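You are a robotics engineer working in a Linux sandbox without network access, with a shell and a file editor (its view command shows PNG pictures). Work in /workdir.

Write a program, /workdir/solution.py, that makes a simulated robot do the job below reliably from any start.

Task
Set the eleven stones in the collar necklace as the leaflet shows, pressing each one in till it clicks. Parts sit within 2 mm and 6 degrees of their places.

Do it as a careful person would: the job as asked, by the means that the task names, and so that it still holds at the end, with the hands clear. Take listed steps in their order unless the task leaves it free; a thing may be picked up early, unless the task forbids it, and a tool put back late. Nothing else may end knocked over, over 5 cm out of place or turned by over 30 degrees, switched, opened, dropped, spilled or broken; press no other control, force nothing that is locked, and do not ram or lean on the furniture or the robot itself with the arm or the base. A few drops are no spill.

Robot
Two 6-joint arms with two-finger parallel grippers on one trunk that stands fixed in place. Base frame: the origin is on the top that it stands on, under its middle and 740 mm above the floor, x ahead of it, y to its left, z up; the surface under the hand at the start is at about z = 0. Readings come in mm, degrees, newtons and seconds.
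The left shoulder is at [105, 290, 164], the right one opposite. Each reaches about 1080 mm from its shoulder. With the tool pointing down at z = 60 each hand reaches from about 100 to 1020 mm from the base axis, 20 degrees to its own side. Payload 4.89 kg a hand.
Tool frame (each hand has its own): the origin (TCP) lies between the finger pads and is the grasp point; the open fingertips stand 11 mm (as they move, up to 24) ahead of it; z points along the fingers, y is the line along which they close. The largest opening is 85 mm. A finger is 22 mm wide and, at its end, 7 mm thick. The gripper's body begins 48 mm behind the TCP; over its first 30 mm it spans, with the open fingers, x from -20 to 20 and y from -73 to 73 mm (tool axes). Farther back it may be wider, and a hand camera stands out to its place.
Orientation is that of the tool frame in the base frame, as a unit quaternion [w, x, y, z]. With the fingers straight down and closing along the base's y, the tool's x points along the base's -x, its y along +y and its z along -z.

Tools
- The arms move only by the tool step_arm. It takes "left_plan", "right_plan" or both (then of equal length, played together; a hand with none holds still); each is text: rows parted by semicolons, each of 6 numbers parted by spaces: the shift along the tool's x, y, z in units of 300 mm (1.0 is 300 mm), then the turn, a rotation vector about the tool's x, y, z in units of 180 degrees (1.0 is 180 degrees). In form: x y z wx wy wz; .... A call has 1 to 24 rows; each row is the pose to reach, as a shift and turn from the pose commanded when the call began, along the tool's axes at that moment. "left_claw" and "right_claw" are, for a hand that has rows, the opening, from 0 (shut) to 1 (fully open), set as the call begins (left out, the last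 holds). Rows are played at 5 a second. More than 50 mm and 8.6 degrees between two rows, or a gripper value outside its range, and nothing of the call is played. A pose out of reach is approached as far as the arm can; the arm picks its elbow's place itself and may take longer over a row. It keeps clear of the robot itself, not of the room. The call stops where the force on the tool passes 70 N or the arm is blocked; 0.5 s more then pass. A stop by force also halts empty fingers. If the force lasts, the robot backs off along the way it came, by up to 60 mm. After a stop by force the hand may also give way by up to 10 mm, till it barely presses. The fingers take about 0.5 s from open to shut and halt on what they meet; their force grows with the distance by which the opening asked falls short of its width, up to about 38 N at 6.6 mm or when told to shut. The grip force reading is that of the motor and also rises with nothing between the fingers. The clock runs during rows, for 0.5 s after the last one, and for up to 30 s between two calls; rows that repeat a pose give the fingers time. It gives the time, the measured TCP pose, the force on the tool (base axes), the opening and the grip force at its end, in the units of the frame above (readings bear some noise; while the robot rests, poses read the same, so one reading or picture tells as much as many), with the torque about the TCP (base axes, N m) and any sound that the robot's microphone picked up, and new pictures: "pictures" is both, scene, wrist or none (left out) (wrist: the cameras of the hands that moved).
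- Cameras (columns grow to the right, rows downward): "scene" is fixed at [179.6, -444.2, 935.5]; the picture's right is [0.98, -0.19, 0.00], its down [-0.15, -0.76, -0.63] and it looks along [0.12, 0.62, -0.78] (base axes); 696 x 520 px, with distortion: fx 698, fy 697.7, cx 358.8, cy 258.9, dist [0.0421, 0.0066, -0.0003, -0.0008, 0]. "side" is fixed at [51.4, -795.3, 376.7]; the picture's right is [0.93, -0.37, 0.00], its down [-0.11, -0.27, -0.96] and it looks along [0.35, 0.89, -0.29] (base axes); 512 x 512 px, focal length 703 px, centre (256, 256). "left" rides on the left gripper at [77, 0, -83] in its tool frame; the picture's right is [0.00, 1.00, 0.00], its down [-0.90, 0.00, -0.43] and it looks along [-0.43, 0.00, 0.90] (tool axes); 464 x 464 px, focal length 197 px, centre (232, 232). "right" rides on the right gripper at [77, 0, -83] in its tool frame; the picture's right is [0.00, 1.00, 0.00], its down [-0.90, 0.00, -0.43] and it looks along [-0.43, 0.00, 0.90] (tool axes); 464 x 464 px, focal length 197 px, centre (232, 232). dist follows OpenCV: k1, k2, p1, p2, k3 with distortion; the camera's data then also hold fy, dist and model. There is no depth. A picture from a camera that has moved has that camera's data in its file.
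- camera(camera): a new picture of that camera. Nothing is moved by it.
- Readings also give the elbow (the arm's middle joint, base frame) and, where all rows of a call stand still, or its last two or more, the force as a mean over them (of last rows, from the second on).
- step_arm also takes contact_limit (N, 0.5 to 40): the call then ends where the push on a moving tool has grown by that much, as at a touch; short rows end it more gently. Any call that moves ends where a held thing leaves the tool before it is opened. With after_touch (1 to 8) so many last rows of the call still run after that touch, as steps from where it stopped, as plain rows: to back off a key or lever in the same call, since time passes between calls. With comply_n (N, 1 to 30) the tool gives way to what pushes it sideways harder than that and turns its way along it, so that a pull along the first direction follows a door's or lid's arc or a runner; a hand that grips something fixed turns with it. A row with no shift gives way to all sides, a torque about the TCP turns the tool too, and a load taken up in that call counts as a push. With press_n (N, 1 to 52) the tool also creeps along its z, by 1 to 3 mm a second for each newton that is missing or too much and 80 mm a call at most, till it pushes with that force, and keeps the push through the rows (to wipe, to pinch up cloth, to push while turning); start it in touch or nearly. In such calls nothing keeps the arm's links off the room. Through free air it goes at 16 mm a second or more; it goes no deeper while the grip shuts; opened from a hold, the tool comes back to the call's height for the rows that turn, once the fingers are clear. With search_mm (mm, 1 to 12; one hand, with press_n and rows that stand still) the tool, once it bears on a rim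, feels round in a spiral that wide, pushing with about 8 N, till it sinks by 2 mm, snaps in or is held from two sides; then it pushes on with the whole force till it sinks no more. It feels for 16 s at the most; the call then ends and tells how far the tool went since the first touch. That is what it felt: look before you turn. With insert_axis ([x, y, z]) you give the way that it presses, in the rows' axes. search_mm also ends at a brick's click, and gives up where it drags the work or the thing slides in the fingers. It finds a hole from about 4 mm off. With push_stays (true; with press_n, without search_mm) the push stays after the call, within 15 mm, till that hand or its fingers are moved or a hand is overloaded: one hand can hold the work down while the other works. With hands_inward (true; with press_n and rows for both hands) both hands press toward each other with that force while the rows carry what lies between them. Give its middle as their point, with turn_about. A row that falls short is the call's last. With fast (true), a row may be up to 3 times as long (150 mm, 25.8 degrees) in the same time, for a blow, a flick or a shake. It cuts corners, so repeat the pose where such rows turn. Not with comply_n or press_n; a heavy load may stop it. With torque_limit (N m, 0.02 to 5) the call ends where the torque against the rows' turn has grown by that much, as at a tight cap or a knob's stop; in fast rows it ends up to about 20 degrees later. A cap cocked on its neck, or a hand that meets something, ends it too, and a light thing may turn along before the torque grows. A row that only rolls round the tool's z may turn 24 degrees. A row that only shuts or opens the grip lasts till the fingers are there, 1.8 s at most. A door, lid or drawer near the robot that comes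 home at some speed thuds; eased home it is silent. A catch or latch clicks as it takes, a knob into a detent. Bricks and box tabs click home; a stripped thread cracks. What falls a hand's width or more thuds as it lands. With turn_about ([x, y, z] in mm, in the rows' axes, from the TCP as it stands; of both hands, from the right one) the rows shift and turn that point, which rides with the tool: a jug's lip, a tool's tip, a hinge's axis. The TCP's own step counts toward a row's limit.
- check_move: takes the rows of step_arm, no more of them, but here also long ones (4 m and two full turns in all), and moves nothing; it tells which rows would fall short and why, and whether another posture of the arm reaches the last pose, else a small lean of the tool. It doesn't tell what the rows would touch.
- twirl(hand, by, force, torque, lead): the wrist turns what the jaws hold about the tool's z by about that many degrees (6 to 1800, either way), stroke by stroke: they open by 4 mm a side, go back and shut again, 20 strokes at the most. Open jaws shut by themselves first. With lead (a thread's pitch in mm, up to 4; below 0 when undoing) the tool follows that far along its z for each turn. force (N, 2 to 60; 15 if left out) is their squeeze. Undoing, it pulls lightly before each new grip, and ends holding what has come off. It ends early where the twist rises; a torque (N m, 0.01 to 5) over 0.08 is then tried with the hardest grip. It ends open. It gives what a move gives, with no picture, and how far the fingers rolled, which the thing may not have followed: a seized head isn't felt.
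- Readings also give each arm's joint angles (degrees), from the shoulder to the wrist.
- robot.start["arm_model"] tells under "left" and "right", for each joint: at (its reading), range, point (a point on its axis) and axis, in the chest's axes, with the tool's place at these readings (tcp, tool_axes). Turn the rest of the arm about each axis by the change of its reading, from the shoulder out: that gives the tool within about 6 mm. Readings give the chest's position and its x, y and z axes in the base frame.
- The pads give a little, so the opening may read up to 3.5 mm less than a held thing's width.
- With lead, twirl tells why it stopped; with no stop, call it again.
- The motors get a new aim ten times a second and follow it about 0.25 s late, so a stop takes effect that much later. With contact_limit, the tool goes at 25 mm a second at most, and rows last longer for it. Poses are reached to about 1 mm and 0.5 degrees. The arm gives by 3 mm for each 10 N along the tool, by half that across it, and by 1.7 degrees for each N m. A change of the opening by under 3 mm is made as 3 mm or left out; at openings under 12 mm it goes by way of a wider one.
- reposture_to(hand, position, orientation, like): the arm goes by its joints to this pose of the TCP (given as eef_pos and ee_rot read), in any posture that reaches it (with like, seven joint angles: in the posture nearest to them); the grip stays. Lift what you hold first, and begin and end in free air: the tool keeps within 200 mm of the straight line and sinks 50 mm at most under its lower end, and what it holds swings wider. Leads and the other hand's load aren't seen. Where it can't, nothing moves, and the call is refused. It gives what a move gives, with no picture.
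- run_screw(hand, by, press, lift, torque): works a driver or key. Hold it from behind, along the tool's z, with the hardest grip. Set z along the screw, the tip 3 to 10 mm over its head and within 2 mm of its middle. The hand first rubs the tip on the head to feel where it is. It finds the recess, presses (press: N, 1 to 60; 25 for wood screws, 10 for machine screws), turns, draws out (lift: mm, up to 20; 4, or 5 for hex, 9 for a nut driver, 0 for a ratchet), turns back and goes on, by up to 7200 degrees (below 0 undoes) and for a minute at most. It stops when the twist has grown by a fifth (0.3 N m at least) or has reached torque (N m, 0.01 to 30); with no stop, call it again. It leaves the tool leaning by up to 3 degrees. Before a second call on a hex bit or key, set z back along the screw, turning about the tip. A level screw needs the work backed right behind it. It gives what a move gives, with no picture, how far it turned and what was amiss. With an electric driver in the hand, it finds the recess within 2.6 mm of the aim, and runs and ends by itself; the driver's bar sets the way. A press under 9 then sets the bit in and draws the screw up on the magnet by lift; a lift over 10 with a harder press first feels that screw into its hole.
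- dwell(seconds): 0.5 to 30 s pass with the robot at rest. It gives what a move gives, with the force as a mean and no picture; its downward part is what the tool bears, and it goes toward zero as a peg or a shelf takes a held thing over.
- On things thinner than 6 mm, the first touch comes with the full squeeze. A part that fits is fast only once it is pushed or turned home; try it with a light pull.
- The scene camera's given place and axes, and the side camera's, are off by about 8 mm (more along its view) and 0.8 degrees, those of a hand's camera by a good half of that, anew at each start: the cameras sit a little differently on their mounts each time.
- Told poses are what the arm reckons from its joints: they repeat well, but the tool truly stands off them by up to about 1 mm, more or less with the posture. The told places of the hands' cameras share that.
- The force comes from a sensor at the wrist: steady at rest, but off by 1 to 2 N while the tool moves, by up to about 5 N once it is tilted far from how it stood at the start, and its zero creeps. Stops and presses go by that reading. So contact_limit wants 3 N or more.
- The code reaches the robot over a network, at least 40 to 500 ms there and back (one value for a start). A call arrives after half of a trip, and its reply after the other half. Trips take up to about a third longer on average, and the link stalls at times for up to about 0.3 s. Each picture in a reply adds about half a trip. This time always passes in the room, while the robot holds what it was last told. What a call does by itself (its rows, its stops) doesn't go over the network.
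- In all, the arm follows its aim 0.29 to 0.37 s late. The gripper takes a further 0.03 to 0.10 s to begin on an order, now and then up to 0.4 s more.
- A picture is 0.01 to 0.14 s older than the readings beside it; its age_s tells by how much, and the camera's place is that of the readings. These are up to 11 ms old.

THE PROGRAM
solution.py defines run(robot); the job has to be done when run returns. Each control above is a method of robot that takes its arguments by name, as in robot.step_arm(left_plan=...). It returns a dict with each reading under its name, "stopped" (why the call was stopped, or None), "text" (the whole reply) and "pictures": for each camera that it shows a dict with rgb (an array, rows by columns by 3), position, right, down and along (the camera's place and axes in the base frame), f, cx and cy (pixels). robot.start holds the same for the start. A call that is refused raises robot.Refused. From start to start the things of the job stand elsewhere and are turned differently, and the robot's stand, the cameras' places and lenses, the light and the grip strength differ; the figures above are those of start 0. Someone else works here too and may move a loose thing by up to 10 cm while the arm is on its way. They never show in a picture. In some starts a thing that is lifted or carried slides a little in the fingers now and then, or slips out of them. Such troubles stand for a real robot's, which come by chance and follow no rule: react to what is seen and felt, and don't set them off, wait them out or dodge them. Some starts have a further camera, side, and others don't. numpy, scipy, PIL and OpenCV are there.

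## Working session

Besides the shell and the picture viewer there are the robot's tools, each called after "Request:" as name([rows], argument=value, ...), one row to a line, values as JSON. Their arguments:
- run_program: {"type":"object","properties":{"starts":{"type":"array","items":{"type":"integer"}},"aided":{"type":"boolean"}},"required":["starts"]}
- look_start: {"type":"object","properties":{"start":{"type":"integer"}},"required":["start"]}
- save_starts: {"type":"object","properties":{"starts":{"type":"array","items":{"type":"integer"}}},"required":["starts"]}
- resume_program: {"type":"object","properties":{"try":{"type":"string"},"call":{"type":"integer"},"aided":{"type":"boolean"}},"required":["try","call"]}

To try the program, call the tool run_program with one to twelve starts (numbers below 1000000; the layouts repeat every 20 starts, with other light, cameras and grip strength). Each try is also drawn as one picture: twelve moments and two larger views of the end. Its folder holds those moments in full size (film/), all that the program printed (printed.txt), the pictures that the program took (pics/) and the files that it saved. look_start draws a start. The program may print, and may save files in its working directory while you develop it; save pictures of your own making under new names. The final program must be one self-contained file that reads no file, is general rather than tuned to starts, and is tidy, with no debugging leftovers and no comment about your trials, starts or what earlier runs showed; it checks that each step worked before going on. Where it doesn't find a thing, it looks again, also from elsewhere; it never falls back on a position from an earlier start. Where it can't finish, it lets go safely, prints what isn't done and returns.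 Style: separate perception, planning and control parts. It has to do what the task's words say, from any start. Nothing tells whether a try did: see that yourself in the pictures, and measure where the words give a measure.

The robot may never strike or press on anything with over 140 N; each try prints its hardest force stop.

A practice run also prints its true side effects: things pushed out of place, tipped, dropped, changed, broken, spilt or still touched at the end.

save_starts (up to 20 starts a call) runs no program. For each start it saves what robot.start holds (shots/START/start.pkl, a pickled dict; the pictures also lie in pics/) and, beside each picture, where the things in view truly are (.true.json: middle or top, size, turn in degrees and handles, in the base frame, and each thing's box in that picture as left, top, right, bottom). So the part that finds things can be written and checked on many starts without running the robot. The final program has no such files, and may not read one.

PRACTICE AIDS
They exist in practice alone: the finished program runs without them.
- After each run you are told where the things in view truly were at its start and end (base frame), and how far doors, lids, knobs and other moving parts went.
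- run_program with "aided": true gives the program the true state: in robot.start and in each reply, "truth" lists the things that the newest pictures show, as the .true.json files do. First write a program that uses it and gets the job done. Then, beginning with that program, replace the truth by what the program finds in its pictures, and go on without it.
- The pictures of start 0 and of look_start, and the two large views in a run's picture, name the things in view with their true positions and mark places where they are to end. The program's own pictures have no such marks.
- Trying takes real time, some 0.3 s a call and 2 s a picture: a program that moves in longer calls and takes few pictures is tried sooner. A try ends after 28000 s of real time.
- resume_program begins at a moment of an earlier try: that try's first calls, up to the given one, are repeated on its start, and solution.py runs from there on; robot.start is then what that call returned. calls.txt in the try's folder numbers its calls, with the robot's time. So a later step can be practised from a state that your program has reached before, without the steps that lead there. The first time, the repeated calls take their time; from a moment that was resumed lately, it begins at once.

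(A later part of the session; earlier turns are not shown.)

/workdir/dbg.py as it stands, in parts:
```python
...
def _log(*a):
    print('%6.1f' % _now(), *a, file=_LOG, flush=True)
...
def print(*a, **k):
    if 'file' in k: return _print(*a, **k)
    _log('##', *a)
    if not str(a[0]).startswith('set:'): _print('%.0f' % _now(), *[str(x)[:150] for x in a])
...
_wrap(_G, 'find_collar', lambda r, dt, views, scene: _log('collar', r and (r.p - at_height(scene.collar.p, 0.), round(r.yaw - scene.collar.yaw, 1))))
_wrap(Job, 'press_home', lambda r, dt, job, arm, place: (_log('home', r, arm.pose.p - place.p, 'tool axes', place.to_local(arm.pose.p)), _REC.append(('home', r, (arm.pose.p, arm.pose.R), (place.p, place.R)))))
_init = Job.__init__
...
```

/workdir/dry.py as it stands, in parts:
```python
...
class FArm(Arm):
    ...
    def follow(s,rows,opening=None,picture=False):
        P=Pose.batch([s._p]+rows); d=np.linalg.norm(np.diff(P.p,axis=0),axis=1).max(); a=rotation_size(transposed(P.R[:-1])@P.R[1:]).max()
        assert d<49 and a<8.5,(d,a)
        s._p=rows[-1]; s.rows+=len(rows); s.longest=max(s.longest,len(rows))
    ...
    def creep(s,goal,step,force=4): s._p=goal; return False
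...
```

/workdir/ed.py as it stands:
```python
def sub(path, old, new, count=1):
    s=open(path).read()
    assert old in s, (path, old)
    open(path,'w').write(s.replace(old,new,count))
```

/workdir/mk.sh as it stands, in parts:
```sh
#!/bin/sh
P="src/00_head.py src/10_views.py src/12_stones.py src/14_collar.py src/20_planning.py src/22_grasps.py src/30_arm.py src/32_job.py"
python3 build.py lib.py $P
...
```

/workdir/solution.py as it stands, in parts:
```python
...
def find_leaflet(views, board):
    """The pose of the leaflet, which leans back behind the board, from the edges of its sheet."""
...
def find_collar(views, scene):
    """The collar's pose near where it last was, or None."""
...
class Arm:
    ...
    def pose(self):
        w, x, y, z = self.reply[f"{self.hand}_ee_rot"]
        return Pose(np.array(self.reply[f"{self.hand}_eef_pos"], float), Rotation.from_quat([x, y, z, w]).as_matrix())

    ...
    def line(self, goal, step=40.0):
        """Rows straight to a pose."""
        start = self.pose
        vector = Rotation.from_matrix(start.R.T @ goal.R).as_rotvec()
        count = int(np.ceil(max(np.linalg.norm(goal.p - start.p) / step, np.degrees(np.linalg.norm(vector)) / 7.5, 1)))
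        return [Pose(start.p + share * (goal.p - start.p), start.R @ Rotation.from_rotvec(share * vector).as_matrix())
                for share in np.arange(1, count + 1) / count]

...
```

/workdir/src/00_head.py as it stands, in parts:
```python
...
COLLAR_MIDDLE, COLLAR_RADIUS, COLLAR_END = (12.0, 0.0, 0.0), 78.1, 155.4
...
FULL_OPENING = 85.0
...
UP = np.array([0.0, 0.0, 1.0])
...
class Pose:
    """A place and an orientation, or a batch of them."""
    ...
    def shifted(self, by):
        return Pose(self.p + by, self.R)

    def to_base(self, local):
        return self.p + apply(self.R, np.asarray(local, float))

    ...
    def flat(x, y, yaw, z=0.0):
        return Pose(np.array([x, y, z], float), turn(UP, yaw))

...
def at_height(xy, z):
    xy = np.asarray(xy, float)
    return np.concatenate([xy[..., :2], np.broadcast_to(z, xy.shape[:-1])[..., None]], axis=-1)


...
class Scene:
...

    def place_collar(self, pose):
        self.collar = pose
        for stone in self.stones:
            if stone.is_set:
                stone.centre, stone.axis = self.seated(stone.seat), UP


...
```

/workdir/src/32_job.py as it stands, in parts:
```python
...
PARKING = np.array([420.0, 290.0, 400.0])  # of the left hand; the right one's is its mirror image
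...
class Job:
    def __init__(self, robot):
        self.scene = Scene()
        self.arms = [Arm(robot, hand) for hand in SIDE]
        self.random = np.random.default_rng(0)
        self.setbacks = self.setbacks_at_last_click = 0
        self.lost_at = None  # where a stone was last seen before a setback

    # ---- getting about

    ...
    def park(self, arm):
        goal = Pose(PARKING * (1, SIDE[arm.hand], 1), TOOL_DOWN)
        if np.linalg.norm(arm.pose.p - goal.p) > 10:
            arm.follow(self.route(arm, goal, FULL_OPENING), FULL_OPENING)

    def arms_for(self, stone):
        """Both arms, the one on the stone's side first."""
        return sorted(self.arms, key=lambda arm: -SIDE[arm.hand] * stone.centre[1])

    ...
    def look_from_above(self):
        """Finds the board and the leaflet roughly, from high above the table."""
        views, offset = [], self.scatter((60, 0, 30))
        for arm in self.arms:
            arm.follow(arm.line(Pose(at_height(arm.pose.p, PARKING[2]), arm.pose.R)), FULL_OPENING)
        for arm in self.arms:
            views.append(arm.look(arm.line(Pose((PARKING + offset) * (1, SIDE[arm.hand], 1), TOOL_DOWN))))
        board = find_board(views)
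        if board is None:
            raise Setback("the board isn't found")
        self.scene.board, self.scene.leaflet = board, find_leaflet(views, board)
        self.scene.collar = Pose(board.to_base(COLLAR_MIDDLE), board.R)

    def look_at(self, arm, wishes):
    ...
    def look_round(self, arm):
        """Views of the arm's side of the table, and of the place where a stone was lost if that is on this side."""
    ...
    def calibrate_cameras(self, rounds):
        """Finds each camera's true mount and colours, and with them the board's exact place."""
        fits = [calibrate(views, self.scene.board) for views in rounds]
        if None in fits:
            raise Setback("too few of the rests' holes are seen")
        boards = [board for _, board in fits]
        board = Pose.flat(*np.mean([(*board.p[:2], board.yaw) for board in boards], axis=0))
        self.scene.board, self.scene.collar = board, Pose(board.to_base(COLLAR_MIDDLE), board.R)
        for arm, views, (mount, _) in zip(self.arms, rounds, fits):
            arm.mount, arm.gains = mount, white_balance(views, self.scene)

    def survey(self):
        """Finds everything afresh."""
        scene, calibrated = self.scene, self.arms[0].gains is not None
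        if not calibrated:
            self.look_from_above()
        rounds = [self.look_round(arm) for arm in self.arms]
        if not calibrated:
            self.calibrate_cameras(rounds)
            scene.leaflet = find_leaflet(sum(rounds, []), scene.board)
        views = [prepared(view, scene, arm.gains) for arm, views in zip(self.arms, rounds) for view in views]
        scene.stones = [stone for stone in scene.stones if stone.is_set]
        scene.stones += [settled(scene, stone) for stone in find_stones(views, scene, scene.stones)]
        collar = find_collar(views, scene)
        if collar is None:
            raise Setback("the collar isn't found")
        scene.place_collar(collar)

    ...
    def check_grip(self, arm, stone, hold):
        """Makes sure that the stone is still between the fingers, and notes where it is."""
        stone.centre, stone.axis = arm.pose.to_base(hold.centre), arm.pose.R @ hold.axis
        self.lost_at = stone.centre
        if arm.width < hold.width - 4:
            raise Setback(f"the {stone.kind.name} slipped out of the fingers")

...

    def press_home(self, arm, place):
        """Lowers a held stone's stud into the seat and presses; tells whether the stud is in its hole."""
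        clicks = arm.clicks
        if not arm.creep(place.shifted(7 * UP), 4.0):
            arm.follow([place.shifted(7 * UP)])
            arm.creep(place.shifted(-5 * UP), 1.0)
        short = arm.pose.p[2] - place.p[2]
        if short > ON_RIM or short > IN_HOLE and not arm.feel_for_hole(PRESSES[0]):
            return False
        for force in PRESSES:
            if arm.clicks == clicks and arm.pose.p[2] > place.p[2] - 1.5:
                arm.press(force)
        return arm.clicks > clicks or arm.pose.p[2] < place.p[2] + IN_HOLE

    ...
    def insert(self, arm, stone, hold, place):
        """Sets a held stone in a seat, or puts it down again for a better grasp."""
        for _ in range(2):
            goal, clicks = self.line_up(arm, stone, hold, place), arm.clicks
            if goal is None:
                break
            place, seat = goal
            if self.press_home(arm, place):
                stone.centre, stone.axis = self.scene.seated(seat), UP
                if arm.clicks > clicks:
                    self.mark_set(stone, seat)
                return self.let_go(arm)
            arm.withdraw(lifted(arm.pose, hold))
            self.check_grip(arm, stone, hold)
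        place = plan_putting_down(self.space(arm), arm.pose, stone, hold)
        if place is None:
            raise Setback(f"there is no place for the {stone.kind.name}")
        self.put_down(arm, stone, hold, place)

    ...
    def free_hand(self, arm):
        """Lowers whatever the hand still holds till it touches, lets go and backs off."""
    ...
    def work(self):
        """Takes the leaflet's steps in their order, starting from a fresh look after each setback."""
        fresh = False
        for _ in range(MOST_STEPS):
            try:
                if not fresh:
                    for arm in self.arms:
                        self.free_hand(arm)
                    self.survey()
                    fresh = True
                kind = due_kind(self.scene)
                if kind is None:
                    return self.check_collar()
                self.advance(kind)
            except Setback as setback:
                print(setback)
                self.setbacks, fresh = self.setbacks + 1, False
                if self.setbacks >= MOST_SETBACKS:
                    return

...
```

Request:
run_program(starts=[110,111,112,113,114,115,116,117,118,119])

```text
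start 110: the program ran to its end; ended at 542 s after 235 calls; force stops 0; side effects: none; picture: runs/017_start110/film.png
truly, at the start (base frame, mm): carnelian stone middle [255.0, 95.0, 21.0], turned 122.0 degrees; turquoise stone middle [258.0, -257.0, 9.0], turned -87.0 degrees; turquoise stone middle [203.0, 127.0, 9.0], turned 32.0 degrees; moonstone stone middle [275.0, -15.0, 20.0], turned 38.0 degrees; moonstone stone middle [373.0, -77.0, 20.0], turned -6.0 degrees; lapis stone middle [209.0, -149.0, 8.0], turned 109.0 degrees; lapis stone middle [205.0, 225.0, 8.0], turned -62.0 degrees; amber stone middle [350.0, 338.0, 8.0], turned -105.0 degrees; amber stone middle [385.0, -233.0, 8.0], turned -60.0 degrees; jade stone middle [247.0, 38.0, 20.0], turned 160.0 degrees; jade stone middle [218.0, -44.0, 8.0], turned -20.0 degrees; collar necklace leaflet middle [608.0, 69.0, 133.0], turned -90.0 degrees; setting board middle [355.0, 35.0, 10.0], turned -90.0 degrees; collar necklace middle [357.0, 35.0, 16.0], turned -90.0 degrees
truly, at the end (base frame, mm): carnelian stone middle [289.0, 34.0, 23.0], turned -157.0 degrees; turquoise stone middle [297.0, 0.0, 23.0], turned -6.0 degrees; turquoise stone middle [297.0, 69.0, 23.0], turned 12.0 degrees; moonstone stone middle [317.0, 94.0, 23.0], turned -32.0 degrees; moonstone stone middle [317.0, -25.0, 23.0], turned 55.0 degrees; lapis stone middle [342.0, 109.0, 22.0], turned 90.0 degrees; lapis stone middle [343.0, -39.0, 22.0], turned 146.0 degrees; amber stone middle [370.0, -43.0, 22.0], turned 95.0 degrees; amber stone middle [370.0, 113.0, 22.0], turned 27.0 degrees; jade stone middle [396.0, -38.0, 22.0], turned -110.0 degrees; jade stone middle [395.0, 108.0, 22.0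], turned -40.0 degrees; collar necklace leaflet middle [608.0, 69.0, 133.0], turned -90.0 degrees
542 all eleven stones are set
t 542 calls 235 views 76 turns 3 cpu 30

start 111: the program ran to its end; ended at 586 s after 239 calls; force stops 0; side effects: none; picture: runs/017_start111/film.png
truly, at the start (base frame, mm): carnelian stone middle [340.0, 220.0, 9.0], turned 102.0 degrees; turquoise stone middle [250.0, -333.0, 9.0], turned 176.0 degrees; turquoise stone middle [205.0, -38.0, 9.0], turned 117.0 degrees; moonstone stone middle [224.0, -136.0, 8.0], turned -65.0 degrees; moonstone stone middle [271.0, -15.0, 20.0], turned 57.0 degrees; lapis stone middle [261.0, -58.0, 20.0], turned 15.0 degrees; lapis stone middle [434.0, 45.0, 20.0], turned -90.0 degrees; amber stone middle [223.0, 44.0, 8.0], turned 134.0 degrees; amber stone middle [443.0, -308.0, 20.0], turned 24.0 degrees; jade stone middle [349.0, -374.0, 8.0], turned -134.0 degrees; jade stone middle [186.0, 88.0, 8.0], turned 112.0 degrees; collar necklace leaflet middle [614.0, -39.0, 133.0], turned -88.0 degrees; setting board middle [355.0, -65.0, 10.0], turned -90.0 degrees; collar necklace middle [357.0, -65.0, 16.0], turned -90.0 degrees
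truly, at the end (base frame, mm): carnelian stone middle [290.0, -65.0, 23.0], turned -29.0 degrees; turquoise stone middle [298.0, -31.0, 23.0], turned -105.0 degrees; turquoise stone middle [298.0, -99.0, 23.0], turned 107.0 degrees; moonstone stone middle [318.0, -6.0, 23.0], turned -26.0 degrees; moonstone stone middle [317.0, -125.0, 23.0], turned 20.0 degrees; lapis stone middle [343.0, -139.0, 22.0], turned 24.0 degrees; lapis stone middle [344.0, 9.0, 22.0], turned -100.0 degrees; amber stone middle [371.0, 12.0, 22.0], turned -165.0 degrees; amber stone middle [370.0, -144.0, 22.0], turned 25.0 degrees; jade stone middle [395.0, -139.0, 22.0], turned -133.0 degrees; jade stone middle [396.0, 7.0, 22.0], turned 164.0 degrees; collar necklace leaflet middle [614.0, -39.0, 133.0], turned -88.0 degrees
382 the amber isn't where it was
586 all eleven stones are set
t 586 calls 239 views 85 turns 2 cpu 29

start 112: the program ran to its end; ended at 459 s after 211 calls; force stops 0; side effects: none; picture: runs/017_start112/film.png
truly, at the start (base frame, mm): carnelian stone middle [208.0, -159.0, 9.0], turned 1.0 degrees; turquoise stone middle [228.0, -221.0, 12.0], turned 57.0 degrees; turquoise stone middle [260.0, 220.0, 9.0], turned -112.0 degrees; moonstone stone middle [457.0, 77.0, 20.0], turned -48.0 degrees; moonstone stone middle [322.0, -367.0, 8.0], turned -179.0 degrees; lapis stone middle [385.0, -371.0, 8.0], turned -115.0 degrees; lapis stone middle [291.0, 63.0, 20.0], turned 88.0 degrees; amber stone middle [451.0, 187.0, 20.0], turned -146.0 degrees; amber stone middle [262.0, -5.0, 20.0], turned 86.0 degrees; jade stone middle [379.0, -311.0, 20.0], turned -34.0 degrees; jade stone middle [370.0, 200.0, 8.0], turned 157.0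 degrees; collar necklace leaflet middle [603.0, -50.0, 133.0], turned -92.0 degrees; setting board middle [355.0, -65.0, 10.0], turned -90.0 degrees; collar necklace middle [357.0, -65.0, 16.0], turned -90.0 degrees
truly, at the end (base frame, mm): carnelian stone middle [290.0, -64.0, 23.0], turned -50.0 degrees; turquoise stone middle [297.0, -99.0, 23.0], turned -14.0 degrees; turquoise stone middle [298.0, -30.0, 23.0], turned -143.0 degrees; moonstone stone middle [318.0, -5.0, 23.0], turned -138.0 degrees; moonstone stone middle [316.0, -124.0, 23.0], turned -49.0 degrees; lapis stone middle [342.0, -139.0, 22.0], turned -105.0 degrees; lapis stone middle [344.0, 9.0, 22.0], turned 19.0 degrees; amber stone middle [370.0, -143.0, 22.0], turned 134.0 degrees; amber stone middle [372.0, 13.0, 22.0], turned 57.0 degrees; jade stone middle [395.0, -139.0, 22.0], turned 67.0 degrees; jade stone middle [397.0, 7.0, 22.0], turned 46.0 degrees; collar necklace leaflet middle [603.0, -50.0, 133.0], turned -92.0 degrees
459 all eleven stones are set
t 459 calls 211 views 68 turns 1 cpu 25

start 113: the program ran to its end; ended at 716 s after 305 calls; force stops 0; side effects: none; picture: runs/017_start113/film.png
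truly, at the start (base frame, mm): carnelian stone middle [237.0, -26.0, 21.0], turned 141.0 degrees; turquoise stone middle [387.0, -247.0, 9.0], turned -178.0 degrees; turquoise stone middle [259.0, -74.0, 21.0], turned 107.0 degrees; moonstone stone middle [202.0, 143.0, 8.0], turned -100.0 degrees; moonstone stone middle [238.0, -261.0, 8.0], turned 169.0 degrees; lapis stone middle [333.0, -278.0, 8.0], turned -166.0 degrees; lapis stone middle [307.0, 140.0, 20.0], turned -126.0 degrees; amber stone middle [185.0, 218.0, 8.0], turned 107.0 degrees; amber stone middle [228.0, -139.0, 9.0], turned -95.0 degrees; jade stone middle [328.0, -77.0, 20.0], turned 43.0 degrees; jade stone middle [223.0, 257.0, 8.0], turned -10.0 degrees; collar necklace leaflet middle [607.0, 50.0, 133.0], turned -86.0 degrees; setting board middle [355.0, 35.0, 10.0], turned -90.0 degrees; collar necklace middle [357.0, 35.0, 16.0], turned -90.0 degrees; care kit leaflet middle [464.0, -665.0, 133.0], turned -90.0 degrees
truly, at the end (base frame, mm): carnelian stone middle [290.0, 35.0, 23.0], turned 61.0 degrees; turquoise stone middle [298.0, 69.0, 23.0], turned -168.0 degrees; turquoise stone middle [298.0, 1.0, 23.0], turned 117.0 degrees; moonstone stone middle [317.0, 94.0, 23.0], turned -5.0 degrees; moonstone stone middle [317.0, -25.0, 23.0], turned -85.0 degrees; lapis stone middle [343.0, -39.0, 22.0], turned 48.0 degrees; lapis stone middle [343.0, 109.0, 22.0], turned -157.0 degrees; amber stone middle [371.0, -43.0, 22.0], turned -14.0 degrees; amber stone middle [371.0, 113.0, 22.0], turned -103.0 degrees; jade stone middle [396.0, -38.0, 22.0], turned 61.0 degrees; jade stone middle [396.0, 107.0, 22.0], turned -30.0 degrees; collar necklace leaflet middle [607.0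, 50.0, 133.0], turned -86.0 degrees
325 the right arm was stopped: stopped in row 16 (right hand): the held thing left the tool; the commanded pose is now the measured one
716 all eleven stones are set
t 716 calls 305 views 113 turns 8 cpu 71

start 114: the program ran to its end; ended at 562 s after 238 calls; force stops 0; side effects: none; picture: runs/017_start114/film.png
truly, at the start (base frame, mm): carnelian stone middle [228.0, 78.0, 13.0], turned 58.0 degrees; turquoise stone middle [438.0, -327.0, 12.0], turned -104.0 degrees; turquoise stone middle [208.0, -164.0, 9.0], turned -150.0 degrees; moonstone stone middle [387.0, -171.0, 20.0], turned 12.0 degrees; moonstone stone middle [520.0, -282.0, 11.0], turned 87.0 degrees; lapis stone middle [469.0, -227.0, 20.0], turned 162.0 degrees; lapis stone middle [282.0, 212.0, 8.0], turned -162.0 degrees; amber stone middle [255.0, -14.0, 20.0], turned -177.0 degrees; amber stone middle [444.0, 43.0, 20.0], turned 86.0 degrees; jade stone middle [308.0, -194.0, 20.0], turned -37.0 degrees; jade stone middle [440.0, 232.0, 8.0], turned 79.0 degrees; collar necklace leaflet middle [613.0, -21.0, 133.0], turned -91.0 degrees; setting board middle [355.0, -65.0, 10.0], turned -90.0 degrees; collar necklace middle [357.0, -65.0, 16.0], turned -90.0 degrees
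truly, at the end (base frame, mm): carnelian stone middle [290.0, -63.0, 23.0], turned 141.0 degrees; turquoise stone middle [298.0, -29.0, 23.0], turned 59.0 degrees; turquoise stone middle [297.0, -97.0, 23.0], turned -131.0 degrees; moonstone stone middle [316.0, -123.0, 23.0], turned 72.0 degrees; moonstone stone middle [318.0, -4.0, 23.0], turned 49.0 degrees; lapis stone middle [342.0, -138.0, 22.0], turned -66.0 degrees; lapis stone middle [344.0, 10.0, 22.0], turned 128.0 degrees; amber stone middle [369.0, -142.0, 22.0], turned 63.0 degrees; amber stone middle [372.0, 14.0, 22.0], turned -14.0 degrees; jade stone middle [395.0, -137.0, 22.0], turned 64.0 degrees; jade stone middle [397.0, 8.0, 22.0], turned -30.0 degrees
561 all eleven stones are set
t 561 calls 238 views 80 turns 3 cpu 35

start 115: the program ran to its end; ended at 528 s after 230 calls; force stops 0; side effects: none; picture: runs/017_start115/film.png
truly, at the start (base frame, mm): carnelian stone middle [321.0, -76.0, 21.0], turned -139.0 degrees; turquoise stone middle [448.0, -61.0, 21.0], turned -44.0 degrees; turquoise stone middle [400.0, 164.0, 21.0], turned -90.0 degrees; moonstone stone middle [381.0, 130.0, 20.0], turned 143.0 degrees; moonstone stone middle [186.0, -138.0, 8.0], turned 121.0 degrees; lapis stone middle [189.0, -91.0, 8.0], turned 101.0 degrees; lapis stone middle [204.0, 173.0, 8.0], turned -92.0 degrees; amber stone middle [213.0, 226.0, 8.0], turned -154.0 degrees; amber stone middle [482.0, -298.0, 8.0], turned -36.0 degrees; jade stone middle [239.0, 103.0, 20.0], turned 71.0 degrees; jade stone middle [238.0, 318.0, 8.0], turned -20.0 degrees; collar necklace leaflet middle [612.0, -18.0, 133.0], turned -93.0 degrees; setting board middle [355.0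, 35.0, 10.0], turned -90.0 degrees; collar necklace middle [357.0, 35.0, 16.0], turned -90.0 degrees
truly, at the end (base frame, mm): carnelian stone middle [288.0, 31.0, 23.0], turned -118.0 degrees; turquoise stone middle [297.0, -3.0, 23.0], turned -53.0 degrees; turquoise stone middle [296.0, 65.0, 23.0], turned -110.0 degrees; moonstone stone middle [317.0, -28.0, 23.0], turned 7.0 degrees; moonstone stone middle [315.0, 91.0, 23.0], turned 112.0 degrees; lapis stone middle [343.0, -42.0, 22.0], turned 132.0 degrees; lapis stone middle [340.0, 106.0, 22.0], turned -41.0 degrees; amber stone middle [368.0, 110.0, 22.0], turned -133.0 degrees; amber stone middle [370.0, -46.0, 22.0], turned -47.0 degrees; jade stone middle [396.0, -40.0, 22.0], turned 41.0 degrees; jade stone middle [393.0, 105.0, 22.0], turned 160.0 degrees
528 all eleven stones are set
t 528 calls 230 views 76 turns 2 cpu 27

start 116: the program ran to its end; ended at 570 s after 248 calls; force stops 0; side effects: none; picture: runs/017_start116/film.png
truly, at the start (base frame, mm): carnelian stone middle [301.0, 205.0, 9.0], turned -180.0 degrees; turquoise stone middle [255.0, -165.0, 21.0], turned -142.0 degrees; turquoise stone middle [416.0, -156.0, 21.0], turned 166.0 degrees; moonstone stone middle [379.0, 42.0, 20.0], turned -90.0 degrees; moonstone stone middle [204.0, -300.0, 8.0], turned 14.0 degrees; lapis stone middle [216.0, -212.0, 8.0], turned -143.0 degrees; lapis stone middle [249.0, 131.0, 20.0], turned 57.0 degrees; amber stone middle [271.0, 245.0, 8.0], turned 163.0 degrees; amber stone middle [221.0, 81.0, 8.0], turned 35.0 degrees; jade stone middle [352.0, -337.0, 8.0], turned 65.0 degrees; jade stone middle [367.0, 215.0, 8.0], turned -12.0 degrees;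 collar necklace leaflet middle [611.0, -84.0, 133.0], turned -88.0 degrees; setting board middle [355.0, -65.0, 10.0], turned -90.0 degrees; collar necklace middle [357.0, -65.0, 16.0], turned -90.0 degrees
truly, at the end (base frame, mm): carnelian stone middle [290.0, -64.0, 23.0], turned 179.0 degrees; turquoise stone middle [298.0, -30.0, 23.0], turned -113.0 degrees; turquoise stone middle [297.0, -98.0, 23.0], turned 164.0 degrees; moonstone stone middle [318.0, -5.0, 23.0], turned -131.0 degrees; moonstone stone middle [316.0, -124.0, 23.0], turned 126.0 degrees; lapis stone middle [342.0, -139.0, 22.0], turned -174.0 degrees; lapis stone middle [344.0, 9.0, 22.0], turned 76.0 degrees; amber stone middle [372.0, 13.0, 22.0], turned 57.0 degrees; amber stone middle [370.0, -143.0, 22.0], turned 40.0 degrees; jade stone middle [397.0, 7.0, 22.0], turned 145.0 degrees; jade stone middle [395.0, -138.0, 22.0], turned -62.0 degrees; collar necklace leaflet middle [611.0, -84.0, 133.0], turned -88.0 degrees
374 the left arm was stopped: stopped in row 12 (left hand): the held thing left the tool; the commanded pose is now the measured one
570 all eleven stones are set
t 570 calls 248 views 89 turns 2 cpu 32

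start 117: the program ran to its end; ended at 650 s after 271 calls; force stops 0; side effects: none; picture: runs/017_start117/film.png
truly, at the start (base frame, mm): carnelian stone middle [414.0, 249.0, 9.0], turned -55.0 degrees; turquoise stone middle [409.0, -358.0, 9.0], turned 35.0 degrees; turquoise stone middle [222.0, -31.0, 9.0], turned -94.0 degrees; moonstone stone middle [434.0, -224.0, 21.0], turned -151.0 degrees; moonstone stone middle [366.0, -167.0, 20.0], turned 56.0 degrees; lapis stone middle [221.0, -243.0, 8.0], turned 119.0 degrees; lapis stone middle [241.0, 203.0, 8.0], turned 7.0 degrees; amber stone middle [320.0, 205.0, 9.0], turned -180.0 degrees; amber stone middle [277.0, -87.0, 22.0], turned 22.0 degrees; jade stone middle [288.0, -370.0, 8.0], turned 75.0 degrees; jade stone middle [219.0, -91.0, 8.0], turned -9.0 degrees; collar necklace leaflet middle [610.0, -3.0, 133.0], turned -95.0 degrees
truly, at the end (base frame, mm): carnelian stone middle [290.0, -64.0, 23.0], turned -115.0 degrees; turquoise stone middle [298.0, -98.0, 23.0], turned 146.0 degrees; turquoise stone middle [298.0, -30.0, 23.0], turned -97.0 degrees; moonstone stone middle [317.0, -5.0, 23.0], turned -114.0 degrees; moonstone stone middle [317.0, -124.0, 23.0], turned 115.0 degrees; lapis stone middle [343.0, -138.0, 22.0], turned 98.0 degrees; lapis stone middle [343.0, 10.0, 22.0], turned -73.0 degrees; amber stone middle [370.0, -142.0, 22.0], turned -80.0 degrees; amber stone middle [371.0, 14.0, 22.0], turned 32.0 degrees; jade stone middle [395.0, -137.0, 22.0], turned 84.0 degrees; jade stone middle [396.0, 8.0, 22.0], turned -17.0 degrees
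106 the right arm was stopped: stopped in row 4 (right hand): the held thing left the tool; the commanded pose is now the measured one
455 the left arm was stopped: stopped in row 14 (left hand): the held thing left the tool; the commanded pose is now the measured one
650 all eleven stones are set
t 650 calls 271 views 107 turns 3 cpu 50

start 118: the program ran to its end; ended at 567 s after 210 calls; force stops 0; side effects: none; picture: runs/017_start118/film.png
truly, at the start (base frame, mm): carnelian stone middle [394.0, 212.0, 9.0], turned 84.0 degrees; turquoise stone middle [405.0, -336.0, 9.0], turned -129.0 degrees; turquoise stone middle [439.0, 115.0, 21.0], turned 102.0 degrees; moonstone stone middle [206.0, -152.0, 8.0], turned -52.0 degrees; moonstone stone middle [426.0, 44.0, 20.0], turned -152.0 degrees; lapis stone middle [241.0, -316.0, 20.0], turned 2.0 degrees; lapis stone middle [170.0, 59.0, 8.0], turned 115.0 degrees; amber stone middle [226.0, 165.0, 8.0], turned 58.0 degrees; amber stone middle [296.0, 60.0, 20.0], turned 100.0 degrees; jade stone middle [245.0, -173.0, 20.0], turned 38.0 degrees; jade stone middle [236.0, 20.0, 20.0], turned -170.0 degrees; collar necklace leaflet middle [590.0, -60.0, 133.0], turned -90.0 degrees; setting board middle [355.0, -65.0, 10.0], turned -90.0 degrees; collar necklace middle [357.0, -65.0, 16.0], turned -90.0 degrees
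truly, at the end (base frame, mm): carnelian stone middle [290.0, -67.0, 23.0], turned 103.0 degrees; turquoise stone middle [297.0, -32.0, 23.0], turned -148.0 degrees; turquoise stone middle [298.0, -101.0, 23.0], turned 43.0 degrees; moonstone stone middle [318.0, -126.0, 23.0], turned -42.0 degrees; moonstone stone middle [316.0, -7.0, 23.0], turned 177.0 degrees; lapis stone middle [344.0, -140.0, 22.0], turned 142.0 degrees; lapis stone middle [342.0, 8.0, 22.0], turned 115.0 degrees; amber stone middle [372.0, -144.0, 22.0], turned 118.0 degrees; amber stone middle [370.0, 12.0, 22.0], turned -176.0 degrees; jade stone middle [395.0, 8.0, 22.0], turned 88.0 degrees; jade stone middle [397.0, -138.0, 22.0], turned 179.0 degrees; collar necklace leaflet middle [590.0, -60.0, 133.0], turned -90.0 degrees
567 all eleven stones are set
t 567 calls 210 views 66 turns 1 cpu 25

start 119: the program ran to its end; ended at 503 s after 229 calls; force stops 0; side effects: none; picture: runs/017_start119/film.png
truly, at the start (base frame, mm): carnelian stone middle [197.0, 60.0, 9.0], turned 168.0 degrees; turquoise stone middle [400.0, -376.0, 9.0], turned 20.0 degrees; turquoise stone middle [300.0, 56.0, 21.0], turned -15.0 degrees; moonstone stone middle [448.0, 257.0, 8.0], turned 82.0 degrees; moonstone stone middle [258.0, 54.0, 20.0], turned -114.0 degrees; lapis stone middle [462.0, -310.0, 20.0], turned 38.0 degrees; lapis stone middle [243.0, -121.0, 20.0], turned 78.0 degrees; amber stone middle [264.0, 219.0, 8.0], turned -45.0 degrees; amber stone middle [461.0, 34.0, 20.0], turned 173.0 degrees; jade stone middle [348.0, -179.0, 20.0], turned -33.0 degrees; jade stone middle [387.0, 217.0, 8.0], turned 164.0 degrees; collar necklace leaflet middle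 [611.0, -79.0, 133.0], turned -93.0 degrees; setting board middle [355.0, -65.0, 10.0], turned -90.0 degrees; collar necklace middle [357.0, -65.0, 16.0], turned -90.0 degrees
truly, at the end (base frame, mm): carnelian stone middle [291.0, -67.0, 23.0], turned -152.0 degrees; turquoise stone middle [299.0, -101.0, 23.0], turned 91.0 degrees; turquoise stone middle [299.0, -32.0, 23.0], turned -34.0 degrees; moonstone stone middle [318.0, -126.0, 23.0], turned -61.0 degrees; moonstone stone middle [318.0, -7.0, 23.0], turned -124.0 degrees; lapis stone middle [344.0, 7.0, 22.0], turned 138.0 degrees; lapis stone middle [344.0, -141.0, 22.0], turned 108.0 degrees; amber stone middle [371.0, -145.0, 22.0], turned -127.0 degrees; amber stone middle [372.0, 11.0, 22.0], turned 133.0 degrees; jade stone middle [397.0, 6.0, 22.0], turned 18.0 degrees; jade stone middle [396.0, -140.0, 22.0], turned -15.0 degrees; collar necklace leaflet middle [611.0, -79.0, 133.0], turned -93.0 degrees
503 all eleven stones are set
t 503 calls 229 views 75 turns 2 cpu 28
```

```bash
cd /workdir && for s in 113 116 117; do echo == $s; grep -n -B7 -A3 "held thing left" runs/017_start$s/log.txt | cut -c1-200 | grep -v '^--$' | head -30; done; echo; grep -E "turn |setting|##" runs/017_start113/log.txt | cut -c1-150
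```

```text
== 113
113- 299.9 ## set: lapis
114- 311.8 refit True lapi [ 333.7 -277.7    8.5] t0 s0.86 [49, 50] 
115- 311.8 setting right 0.1s hold (0.0 0.0 1.6 0) gap 10 tilts 0 0 end 0 cost 0.7 seat -71.6
116- 314.3 refit True lapi [ 333.7 -277.8    8.5] t0 s0.78 [49, 50, 51] 
117- 317.0    #143 r lim 4.0  err [-0.1  0.3 -0.5] z 32.6 F [-0.1, 0.1, 0.7] w 30.4   
118- 318.3    #144 r lim 4.0  err [-0.  -1.   0.6] z 31.7 F [0.1, 0.6, 1.2] w 30.4   
119- 319.5    #145 r lim None  err [0.  0.  0.1] z 31.8 F [0.3, 0.6, 1.0] w 19.6   
120: 325.0    #147 r lim None  err [ 0.3  0.4 -1.3] z 76.3 F [1.0, 0.3, 0.5] w 0.0 thud  the held thing left the tool; the commanded 
121: 325.0 ## the right arm was stopped: stopped in row 16 (right hand): the held thing left the tool; the commanded pose is now the measured one
122- 374.5 collar (array([0.1, 0.1, 0. ]), np.float64(-0.1))
123- 374.5 survey 5s 66 [367.9  35.7   0. ] 
124-          lapi [346.  -87.5  21.5] t169 s0.94 
== 116
125- 351.3 ## set: lapis
126- 360.6 refit True ambe [271.5 244.8   8.6] t0 s0.86 [53, 54] 
127- 360.6 setting left 0.1s hold (0.0 0.0 1.6 0) gap 10 tilts 0 0 end 0 cost 1.8 seat 92.1
128- 363.1 refit True ambe [271.5 244.9   8.6] t0 s0.79 [53, 54, 55] 
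129- 365.9    #160 l lim 4.0  err [0.3 0.2 0.4] z 33.7 F [1.2, -0.2, 1.2] w 28.0   
130- 367.4    #161 l lim 4.0  err [ 0.6  0.1 -0.2] z 31.1 F [0.8, -0.2, 0.8] w 28.0   
131- 368.8    #162 l lim None  err [-0.1  0.   0. ] z 31.1 F [0.9, -0.5, 1.1] w 18.0   
132: 373.5    #164 l lim None  err [-39.5  95.4  -0.1] z 77.6 F [0.3, 0.6, 0.3] w 0.0  the held thing left the tool; the commanded  
133: 373.5 ## the left arm was stopped: stopped in row 12 (left hand): the held thing left the tool; the commanded pose is now the measured one
134- 421.2 collar (array([-0.1,  0.7,  0. ]), np.float64(-0.4))
135- 421.2 survey 5s 70 [367.8 -64.7   0. ] 
136-          ambe [222.   81.3   8.8] t22 s0.76 
== 117
26-  82.8 ## set: carnelian
27-  95.1 refit True turq [221.  -30.9   7.9] t0 s0.90 [18, 19] 
28-  95.1 setting right 0.1s hold (0.0 0.0 1.6 0) gap 10 tilts 0 0 end 0 cost 0.3 seat -26.0
29-  97.6 refit True turq [221.  -31.    7.8] t0 s0.82 [18, 19, 20] 
30- 100.4    #38 r lim 4.0  err [-0.5 -0.   0.2] z 32.4 F [0.2, 0.0, 0.1] w 33.6   
31- 101.9    #39 r lim 4.0  err [ 0.2 -0.2 -0.4] z 29.8 F [-0.3, 0.0, 0.0] w 33.6   
32- 103.2    #40 r lim None  err [0. 0. 0.] z 29.8 F [-0.4, 0.1, 0.3] w 23.9   
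33: 106.3    #42 r lim None  err [-35.3  31.9   0.1] z 77.5 F [-0.1, 0.3, 0.3] w 0.0  the held thing left the tool; the commanded  
34: 106.3 ## the right arm was stopped: stopped in row 4 (right hand): the held thing left the tool; the commanded pose is now the measured one
35- 157.7 collar (array([-0. ,  0.4,  0. ]), np.float64(-0.1))
36- 157.7 survey 6s 35 [366.6 -64.4   0. ] 
37-          moon [ 365.7 -166.    21. ] t0 s1.03 
147- 436.0 refit True ambe [319.3 204.9   9.6] t85 s0.85 [69, 70, 71] 
148- 436.0 setting left 0.0s None
149- 436.0 turn left 6.0s hold (84.0 4.5 3.0 0) gap 10 tilts 1 48 end 36 cost 4.2 seat None
150- 444.8 refit True ambe [319.2 205.    9.6] t84 s0.84 [69, 70, 71, 72] 
151- 447.6    #188 l lim 4.0  err [ 0.1  0.3 -0.1] z 32.7 F [-0.8, 0.4, 0.1] w 27.5   
152- 448.9    #189 l lim 4.0  err [-0.1 -0.3 -0.2] z 30.6 F [-0.5, 0.5, 0.1] w 27.5   
153- 450.3    #190 l lim None  err [ 0.   0.  -0.1] z 30.5 F [0.0, 0.5, 0.5] w 18.1   
154: 455.2    #192 l lim None  err [-1.1  1.5  0.5] z 73.1 F [-0.6, 0.0, -0.4] w 0.0  the held thing left the tool; the commanded  
155: 455.2 ## the left arm was stopped: stopped in row 14 (left hand): the held thing left the tool; the commanded pose is now the measured one
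156- 503.0 collar (array([-0. , -0.3,  0. ]), np.float64(0.0))
157- 503.0 survey 6s 87 [367.2 -63.5   0. ] 
158-          ambe [346.  -23.3  21.4] t86 s0.91 

  55.2 setting right 0.1s hold (0.0 0.0 1.6 0) gap 10 tilts 0 0 end 0 cost 0.7 seat 0.0
  79.1 ## set: carnelian
  85.7 setting right 0.1s hold (0.0 0.0 1.6 0) gap 10 tilts 0 0 end 0 cost 0.2 seat -26.0
 105.3 ## set: turquoise
 112.9 setting right 0.1s hold (0.0 0.0 1.6 0) gap 10 tilts 0 0 end 0 cost 0.4 seat 26.0
 137.2 ## set: turquoise
 144.4 setting right 0.6s hold (10.0 0.0 1.6 0) gap 10 tilts 10 10 end 0 cost 2.6 seat -49.5
 167.5 ## set: moonstone
 182.2 setting left 0.0s None
 182.2 turn left 3.2s hold (-138.0 2.5 2.0 0) gap 10 tilts 39 40 end 98 cost 12.7 seat None
 216.5 setting left 0.0s None
 216.5 turn left 4.4s hold (66.0 0.0 3.0 0) gap 10 tilts 23 30 end 36 cost 3.0 seat None
 248.6 setting left 0.1s hold (0.0 0.0 1.6 0) gap 10 tilts 23 0 end 0 cost 1.4 seat 49.5
 273.5 ## set: moonstone
 279.9 setting left 0.1s hold (0.0 0.0 1.6 0) gap 10 tilts 0 0 end 0 cost 0.2 seat 71.6
 299.9 ## set: lapis
 311.8 setting right 0.1s hold (0.0 0.0 1.6 0) gap 10 tilts 0 0 end 0 cost 0.7 seat -71.6
 325.0 ## the right arm was stopped: stopped in row 16 (right hand): the held thing left the tool; the commanded pose is now the measured one
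 386.3 setting right 0.0s None
 386.3 turn right 8.2s None
 386.3 turn right 4.7s None
 411.1 setting left 0.0s None
 411.1 turn left 8.4s hold (-162.0 6.0 1.2 0) gap 10 tilts 17 2 end 160 cost 24.1 seat None
 445.6 setting left 0.0s None
 445.6 turn left 4.1s hold (126.0 -4.5 2.0 0) gap 10 tilts 53 28 end 98 cost 13.8 seat None
 479.2 setting left 0.0s None
 479.2 turn left 4.3s hold (66.0 0.0 3.0 0) gap 10 tilts 24 30 end 36 cost 3.1 seat None
 511.2 setting left 0.1s hold (0.0 0.0 1.6 0) gap 10 tilts 25 0 end 0 cost 0.9 seat -71.6
 532.0 ## set: lapis
 541.4 setting left 0.5s hold (10.0 0.0 1.6 0) gap 10 tilts 10 10 end 0 cost 2.7 seat -92.1
 564.6 ## set: amber
 578.2 setting right 0.5s None
 578.2 turn right 5.2s hold (48.0 6.0 3.0 0) gap 10 tilts 4 24 end 24 cost 2.4 seat None
 616.9 setting left 0.2s hold (-5.0 0.0 1.6 0) gap 10 tilts 24 5 end 0 cost 1.7 seat 92.1
 637.9 ## set: amber
 648.3 setting right 0.1s hold (0.0 0.0 1.6 0) gap 10 tilts 0 0 end 0 cost 0.2 seat -111.1
 668.7 ## set: jade
 680.7 setting left 0.8s hold (-10.0 -2.5 1.6 0) gap 10 tilts 10 10 end 0 cost 4.9 seat 111.1
 705.2 ## set: jade
 716.2 ## all eleven stones are set
```

View /workdir/runs/017_start113/film.png

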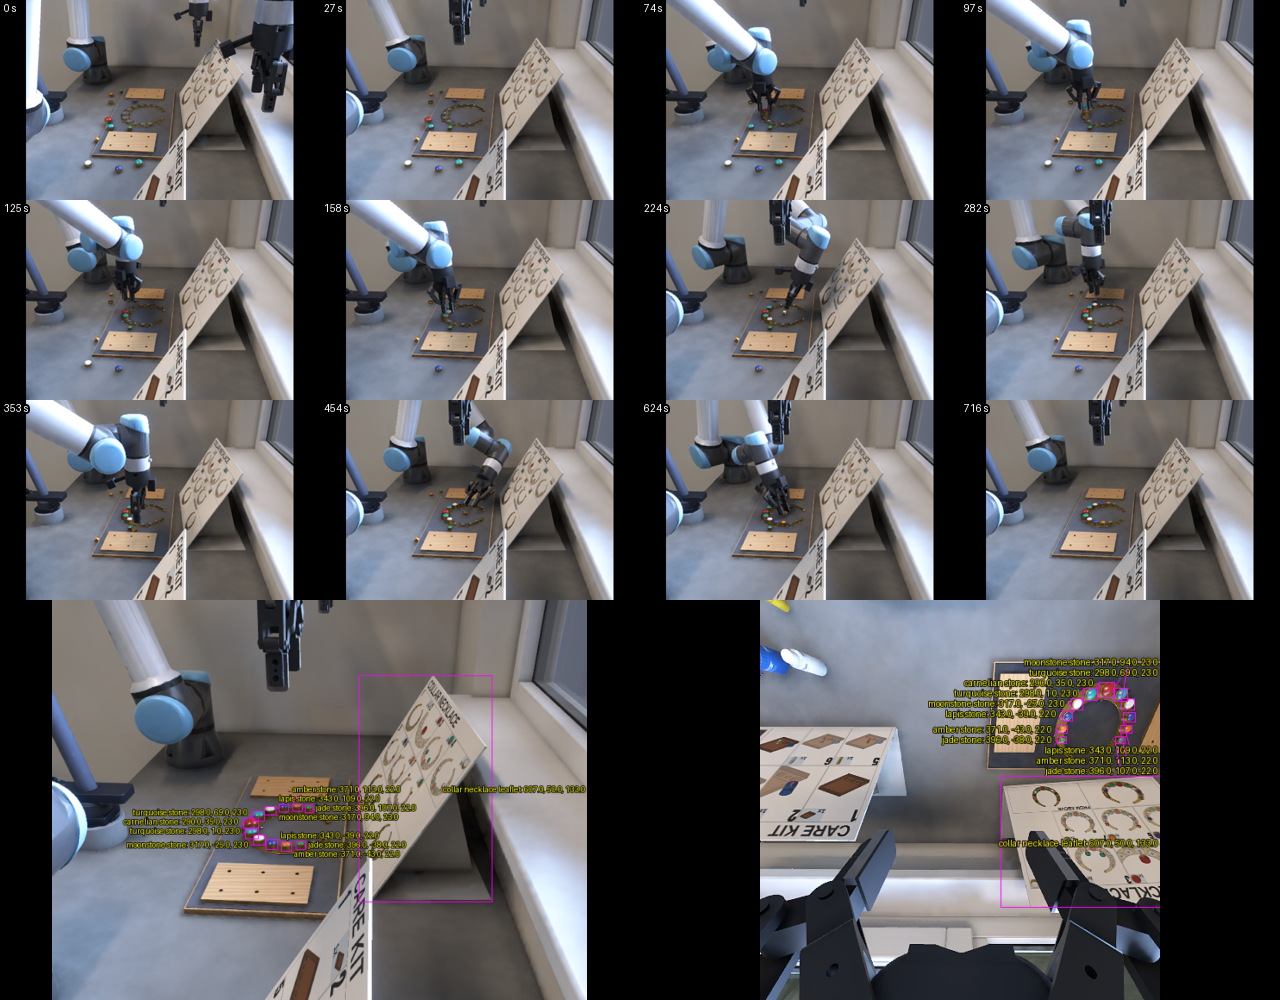

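```bash
cd /workdir && python3 - <<'E'
from ed import sub
J='src/32_job.py'
sub(J,'''        self.lost_at = None  # where a stone was last seen before a setback
''','''        self.lost_at = None  # where a stone was last seen before a setback
        self.board_is_sure = False  # whether the last survey found the collar where the board should hold it
''')
sub(J,'''        for arm in self.arms:
            arm.follow(arm.line(Pose(at_height(arm.pose.p, PARKING[2]), arm.pose.R)), FULL_OPENING)
''','''        for arm in self.arms:
            self.rise(arm)
''')
sub(J,'''    def arms_for(self, stone):''','''    def rise(self, arm):
        """Takes a hand well clear of the table: straight up, as long as nothing is known of what stands there."""
        if self.scene.board is None:
            arm.follow(arm.line(Pose(at_height(arm.pose.p, PARKING[2]), arm.pose.R)), FULL_OPENING)
        else:
            self.park(arm)

    def arms_for(self, stone):''')
sub(J,'''        self.scene.board, self.scene.leaflet = board, find_leaflet(views, board)
        self.scene.collar = Pose(board.to_base(COLLAR_MIDDLE), board.R)
''','''        self.scene.place_board(board)
        self.scene.leaflet = find_leaflet(views, board)
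''')
sub(J,'''        board = Pose.flat(*np.mean([(*board.p[:2], board.yaw) for board in boards], axis=0))
        self.scene.board, self.scene.collar = board, Pose(board.to_base(COLLAR_MIDDLE), board.R)
''','''        self.scene.place_board(Pose.flat(*np.mean([(*board.p[:2], board.yaw) for board in boards], axis=0)))
''')
sub(J,'''        """Finds everything afresh."""
        scene, calibrated = self.scene, self.arms[0].gains is not None
        if not calibrated:
            self.look_from_above()
        rounds = [self.look_round(arm) for arm in self.arms]
        if not calibrated:
''','''        """Finds the loose stones and the collar afresh, and also the board and the leaflet unless they are sure."""
        scene = self.scene
        if not self.board_is_sure:
            self.look_from_above()
        rounds = [self.look_round(arm) for arm in self.arms]
        if not self.board_is_sure:
''')
sub(J,'''        collar = find_collar(views, scene)
        if collar is None:
''','''        collar = find_collar(views, scene)
        self.board_is_sure = collar is not None
        if collar is None:
''')
sub('src/00_head.py','''    def place_collar(self, pose):''','''    def place_board(self, pose):
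        self.board = pose
        self.place_collar(Pose(pose.to_base(COLLAR_MIDDLE), pose.R))

    def place_collar(self, pose):''')
sub(J,'''    def press_home(self, arm, place):
        """Lowers a held stone's stud into the seat and presses; tells whether the stud is in its hole."""
        clicks = arm.clicks
        if not arm.creep(place.shifted(7 * UP), 4.0):
            arm.follow([place.shifted(7 * UP)])
            arm.creep(place.shifted(-5 * UP), 1.0)
''','''    def press_home(self, arm, stone, hold, place):
        """Lowers a held stone's stud into the seat and presses; tells whether the stud is in its hole."""
        clicks = arm.clicks
        if not arm.creep(place.shifted(7 * UP), 4.0):
            arm.follow([place.shifted(7 * UP)])
            arm.creep(place.shifted(-5 * UP), 1.0)
        self.check_grip(arm, stone, hold)
''')
sub(J,'''            if self.press_home(arm, place):''','''            if self.press_home(arm, stone, hold, place):''')
sub(J,'''                self.free_hand(arm)
                if self.scene.board is not None:
                    self.park(arm)
''','''                self.free_hand(arm)
                self.rise(arm)
''')
sub('dbg.py',"lambda r, dt, job, arm, place: (_log('home'","lambda r, dt, job, arm, stone, hold, place: (_log('home'")
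E
./mk.sh final; awk 'length>120{print FILENAME": "FNR": "length}' src/*.py; python3 -m pyflakes solution.py 2>&1 | head; python3 - <<'E'
import ast,re,collections
s=open('/workdir/solution.py').read(); t=ast.parse(s)
names=set()
for n in ast.walk(t):
    if isinstance(n,(ast.FunctionDef,ast.ClassDef)): names.add(n.name)
for n in t.body:
    if isinstance(n,ast.Assign):
        for x in ast.walk(n.targets[0]):
            if isinstance(x,ast.Name): names.add(x.id)
    if isinstance(n,(ast.Import,ast.ImportFrom)):
        for a in n.names: names.add(a.asname or a.name)
for n in sorted(names):
    c=len(re.findall(r'\b'+n+r'\b',s))
    if c<2: print('unused',n)
E
cat dry.py | head -70
```

```text
src/00_head.py: 268: 121
src/12_stones.py: 212: 123
src/12_stones.py: 233: 122
src/12_stones.py: 244: 121
src/12_stones.py: 317: 121
src/14_collar.py: 15: 121
src/20_planning.py: 207: 124
src/22_grasps.py: 54: 121
src/32_job.py: 170: 122
python3.13: No module named pyflakes
unused __getitem__
"""Kinematic dry run of the planning chain on random scenes (perfect perception)."""
import os; os.environ['OMP_NUM_THREADS']=os.environ['OPENBLAS_NUM_THREADS']='1'
import lib; from lib import *
import sys,time,types
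np.set_printoptions(precision=1,suppress=True,linewidth=200)
def lean(k):
    t=np.arange(5,60.); return t[np.argmax(k.radius*np.sin(np.radians(t))+CUP_HALF*np.cos(np.radians(t))>=STUD_RADIUS*np.sin(np.radians(t))+8.2*np.cos(np.radians(t)))]
def rest(k,t): return 0. if t<20 else lean(k) if t<60 else t if t<120 else 179.
def make(seed,hard):
    r=np.random.default_rng(seed); B=Pose.flat(355,r.choice([35,-65]),0)
    L=Pose(np.array([r.uniform(498,540),B.p[1]+r.uniform(-85,65),0]),turn(UP,r.uniform(-5,5))@turn([0,1,0],27))
    sc=Scene(B,Pose(B.to_base(COLLAR_MIDDLE),B.R),L,[])
    for k,_ in SEATS:
        while True:
            wild=r.random()<hard
            xy=r.uniform((-230,-380),(175,380)) if wild else r.uniform((-175,-315),(120,320))
            u=r.random(); t=(0 if u<.3 else lean(k) if u<.5 else r.uniform(84,96) if u<.75 else 179) if wild else 0 if u<.85 else lean(k)
            c=B.to_base((*xy,0)); c[2]=ground_height(sc,c)+k.height(t)
            if not wild and (c[2]>26 or xy[0]>-70 and abs(xy[1])<90): continue
            s=Stone(k,c,apply(turn(heading(r.uniform(0,360)),t),UP),score=.8)
            H=stone_hull(s); H=np.vstack([H,(H+c)/2,c])
            if scene_distance(sc,H).min()>-0.4 and np.hypot(*c[:2])>130 and min(np.hypot(c[0]-60,abs(c[1])-420),999)>130: break
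        sc.stones.append(s)
    return sc
class FArm(Arm):
    def __init__(s,hand): s.hand=hand; s._p=Pose(PARKING*(1,SIDE[hand],1),TOOL_DOWN); s.w=85; s.clicks=0; s.gains=1; s.rows=0; s.longest=0
    pose=property(lambda s:s._p); width=property(lambda s:s.w)
    def follow(s,rows,opening=None,picture=False):
        P=Pose.batch([s._p]+rows); d=np.linalg.norm(np.diff(P.p,axis=0),axis=1).max(); a=rotation_size(transposed(P.R[:-1])@P.R[1:]).max()
        assert d<49 and a<8.5,(d,a)
        s._p=rows[-1]; s.rows+=len(rows); s.longest=max(s.longest,len(rows))
    def look(s,rows,opening=None): s.follow(rows); return types.SimpleNamespace(camera=Pose(s._p.to_base(CAMERA_PLACE),None))
    def creep(s,goal,step,force=4): s._p=goal; return False
    def withdraw(s,goal): s._p=goal
    def grip(s,o): s.w=o
class FJob(Job):
    def __init__(s,sc):
        s.scene=sc; s.arms=[FArm(h) for h in SIDE]; s.random=np.random.default_rng(0); s.setbacks=s.setbacks_at_last_click=0; s.lost_at=None; s.log=[]; s.moves=0
    def look(s,arm,rows,opening=None): return arm.look(rows)
    def refit(s,stone,views): return True
    def take(s,arm,stone,t):
        s.moves+=1; arm._p=lifted(t.pick,t.hold); arm.w=t.hold.width; stone.gauged=True; s.check_grip(arm,stone,t.hold); return True
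    def put_down(s,arm,stone,hold,place):
        s.carry(arm,stone,hold,place); arm._p=place; s.check_grip(arm,stone,hold)
        t=rest(stone.kind,stone.tilt); stone.axis=apply(turn(unit(np.cross(UP,stone.axis+1e-4)),t),UP); stone.centre[2]=ground_height(s.scene,stone.centre)+stone.kind.height(t); s.let_go(arm)
    def press_home(s,arm,place): arm._p=place; arm.clicks+=1; return True
lib.find_collar=lambda v,sc:None; lib.print=lambda *a:None
def run1(seed,hard):
    sc=make(seed,hard); j=FJob(sc); t0=time.process_time(); msgs=[]
    for arm in j.arms: n=len(j.look_round(arm)); msgs+=['views %d'%n]*(n<6)
    while due_kind(sc) and j.moves<60:
        k=due_kind(sc); w=next_stone(sc,k); before=replace(w,centre=w.centre.copy())
        try: j.advance(k)
        except Setback as e:
            B=sc.board; msgs.append('%s | %s %s (board %s) t%d az%d leaf %.0f'%(e,k.name,before.centre,B.to_local(before.centre)[:2],before.tilt,np.degrees(np.arctan2(before.axis[1],before.axis[0])),leaflet_distance(sc,before.centre)))
            w.seat=sc.free_seats(k)[0]; sc.place_collar(sc.collar)
            for a in j.arms: a._p=Pose(PARKING*(1,SIDE[a.hand],1),TOOL_DOWN)
    try: j.leave=None; [j.park(a) for a in j.arms]
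    except Setback as e: msgs.append('park '+str(e))
    print(seed,'moves',j.moves,'longest',max(a.longest for a in j.arms),'cpu %.0f'%(time.process_time()-t0),*msgs,sep='\n    ' if 0 else ' ',flush=True)
if __name__=='__main__':
    for seed in range(int(sys.argv[1]),int(sys.argv[2])): run1(seed,float(sys.argv[3]))
```

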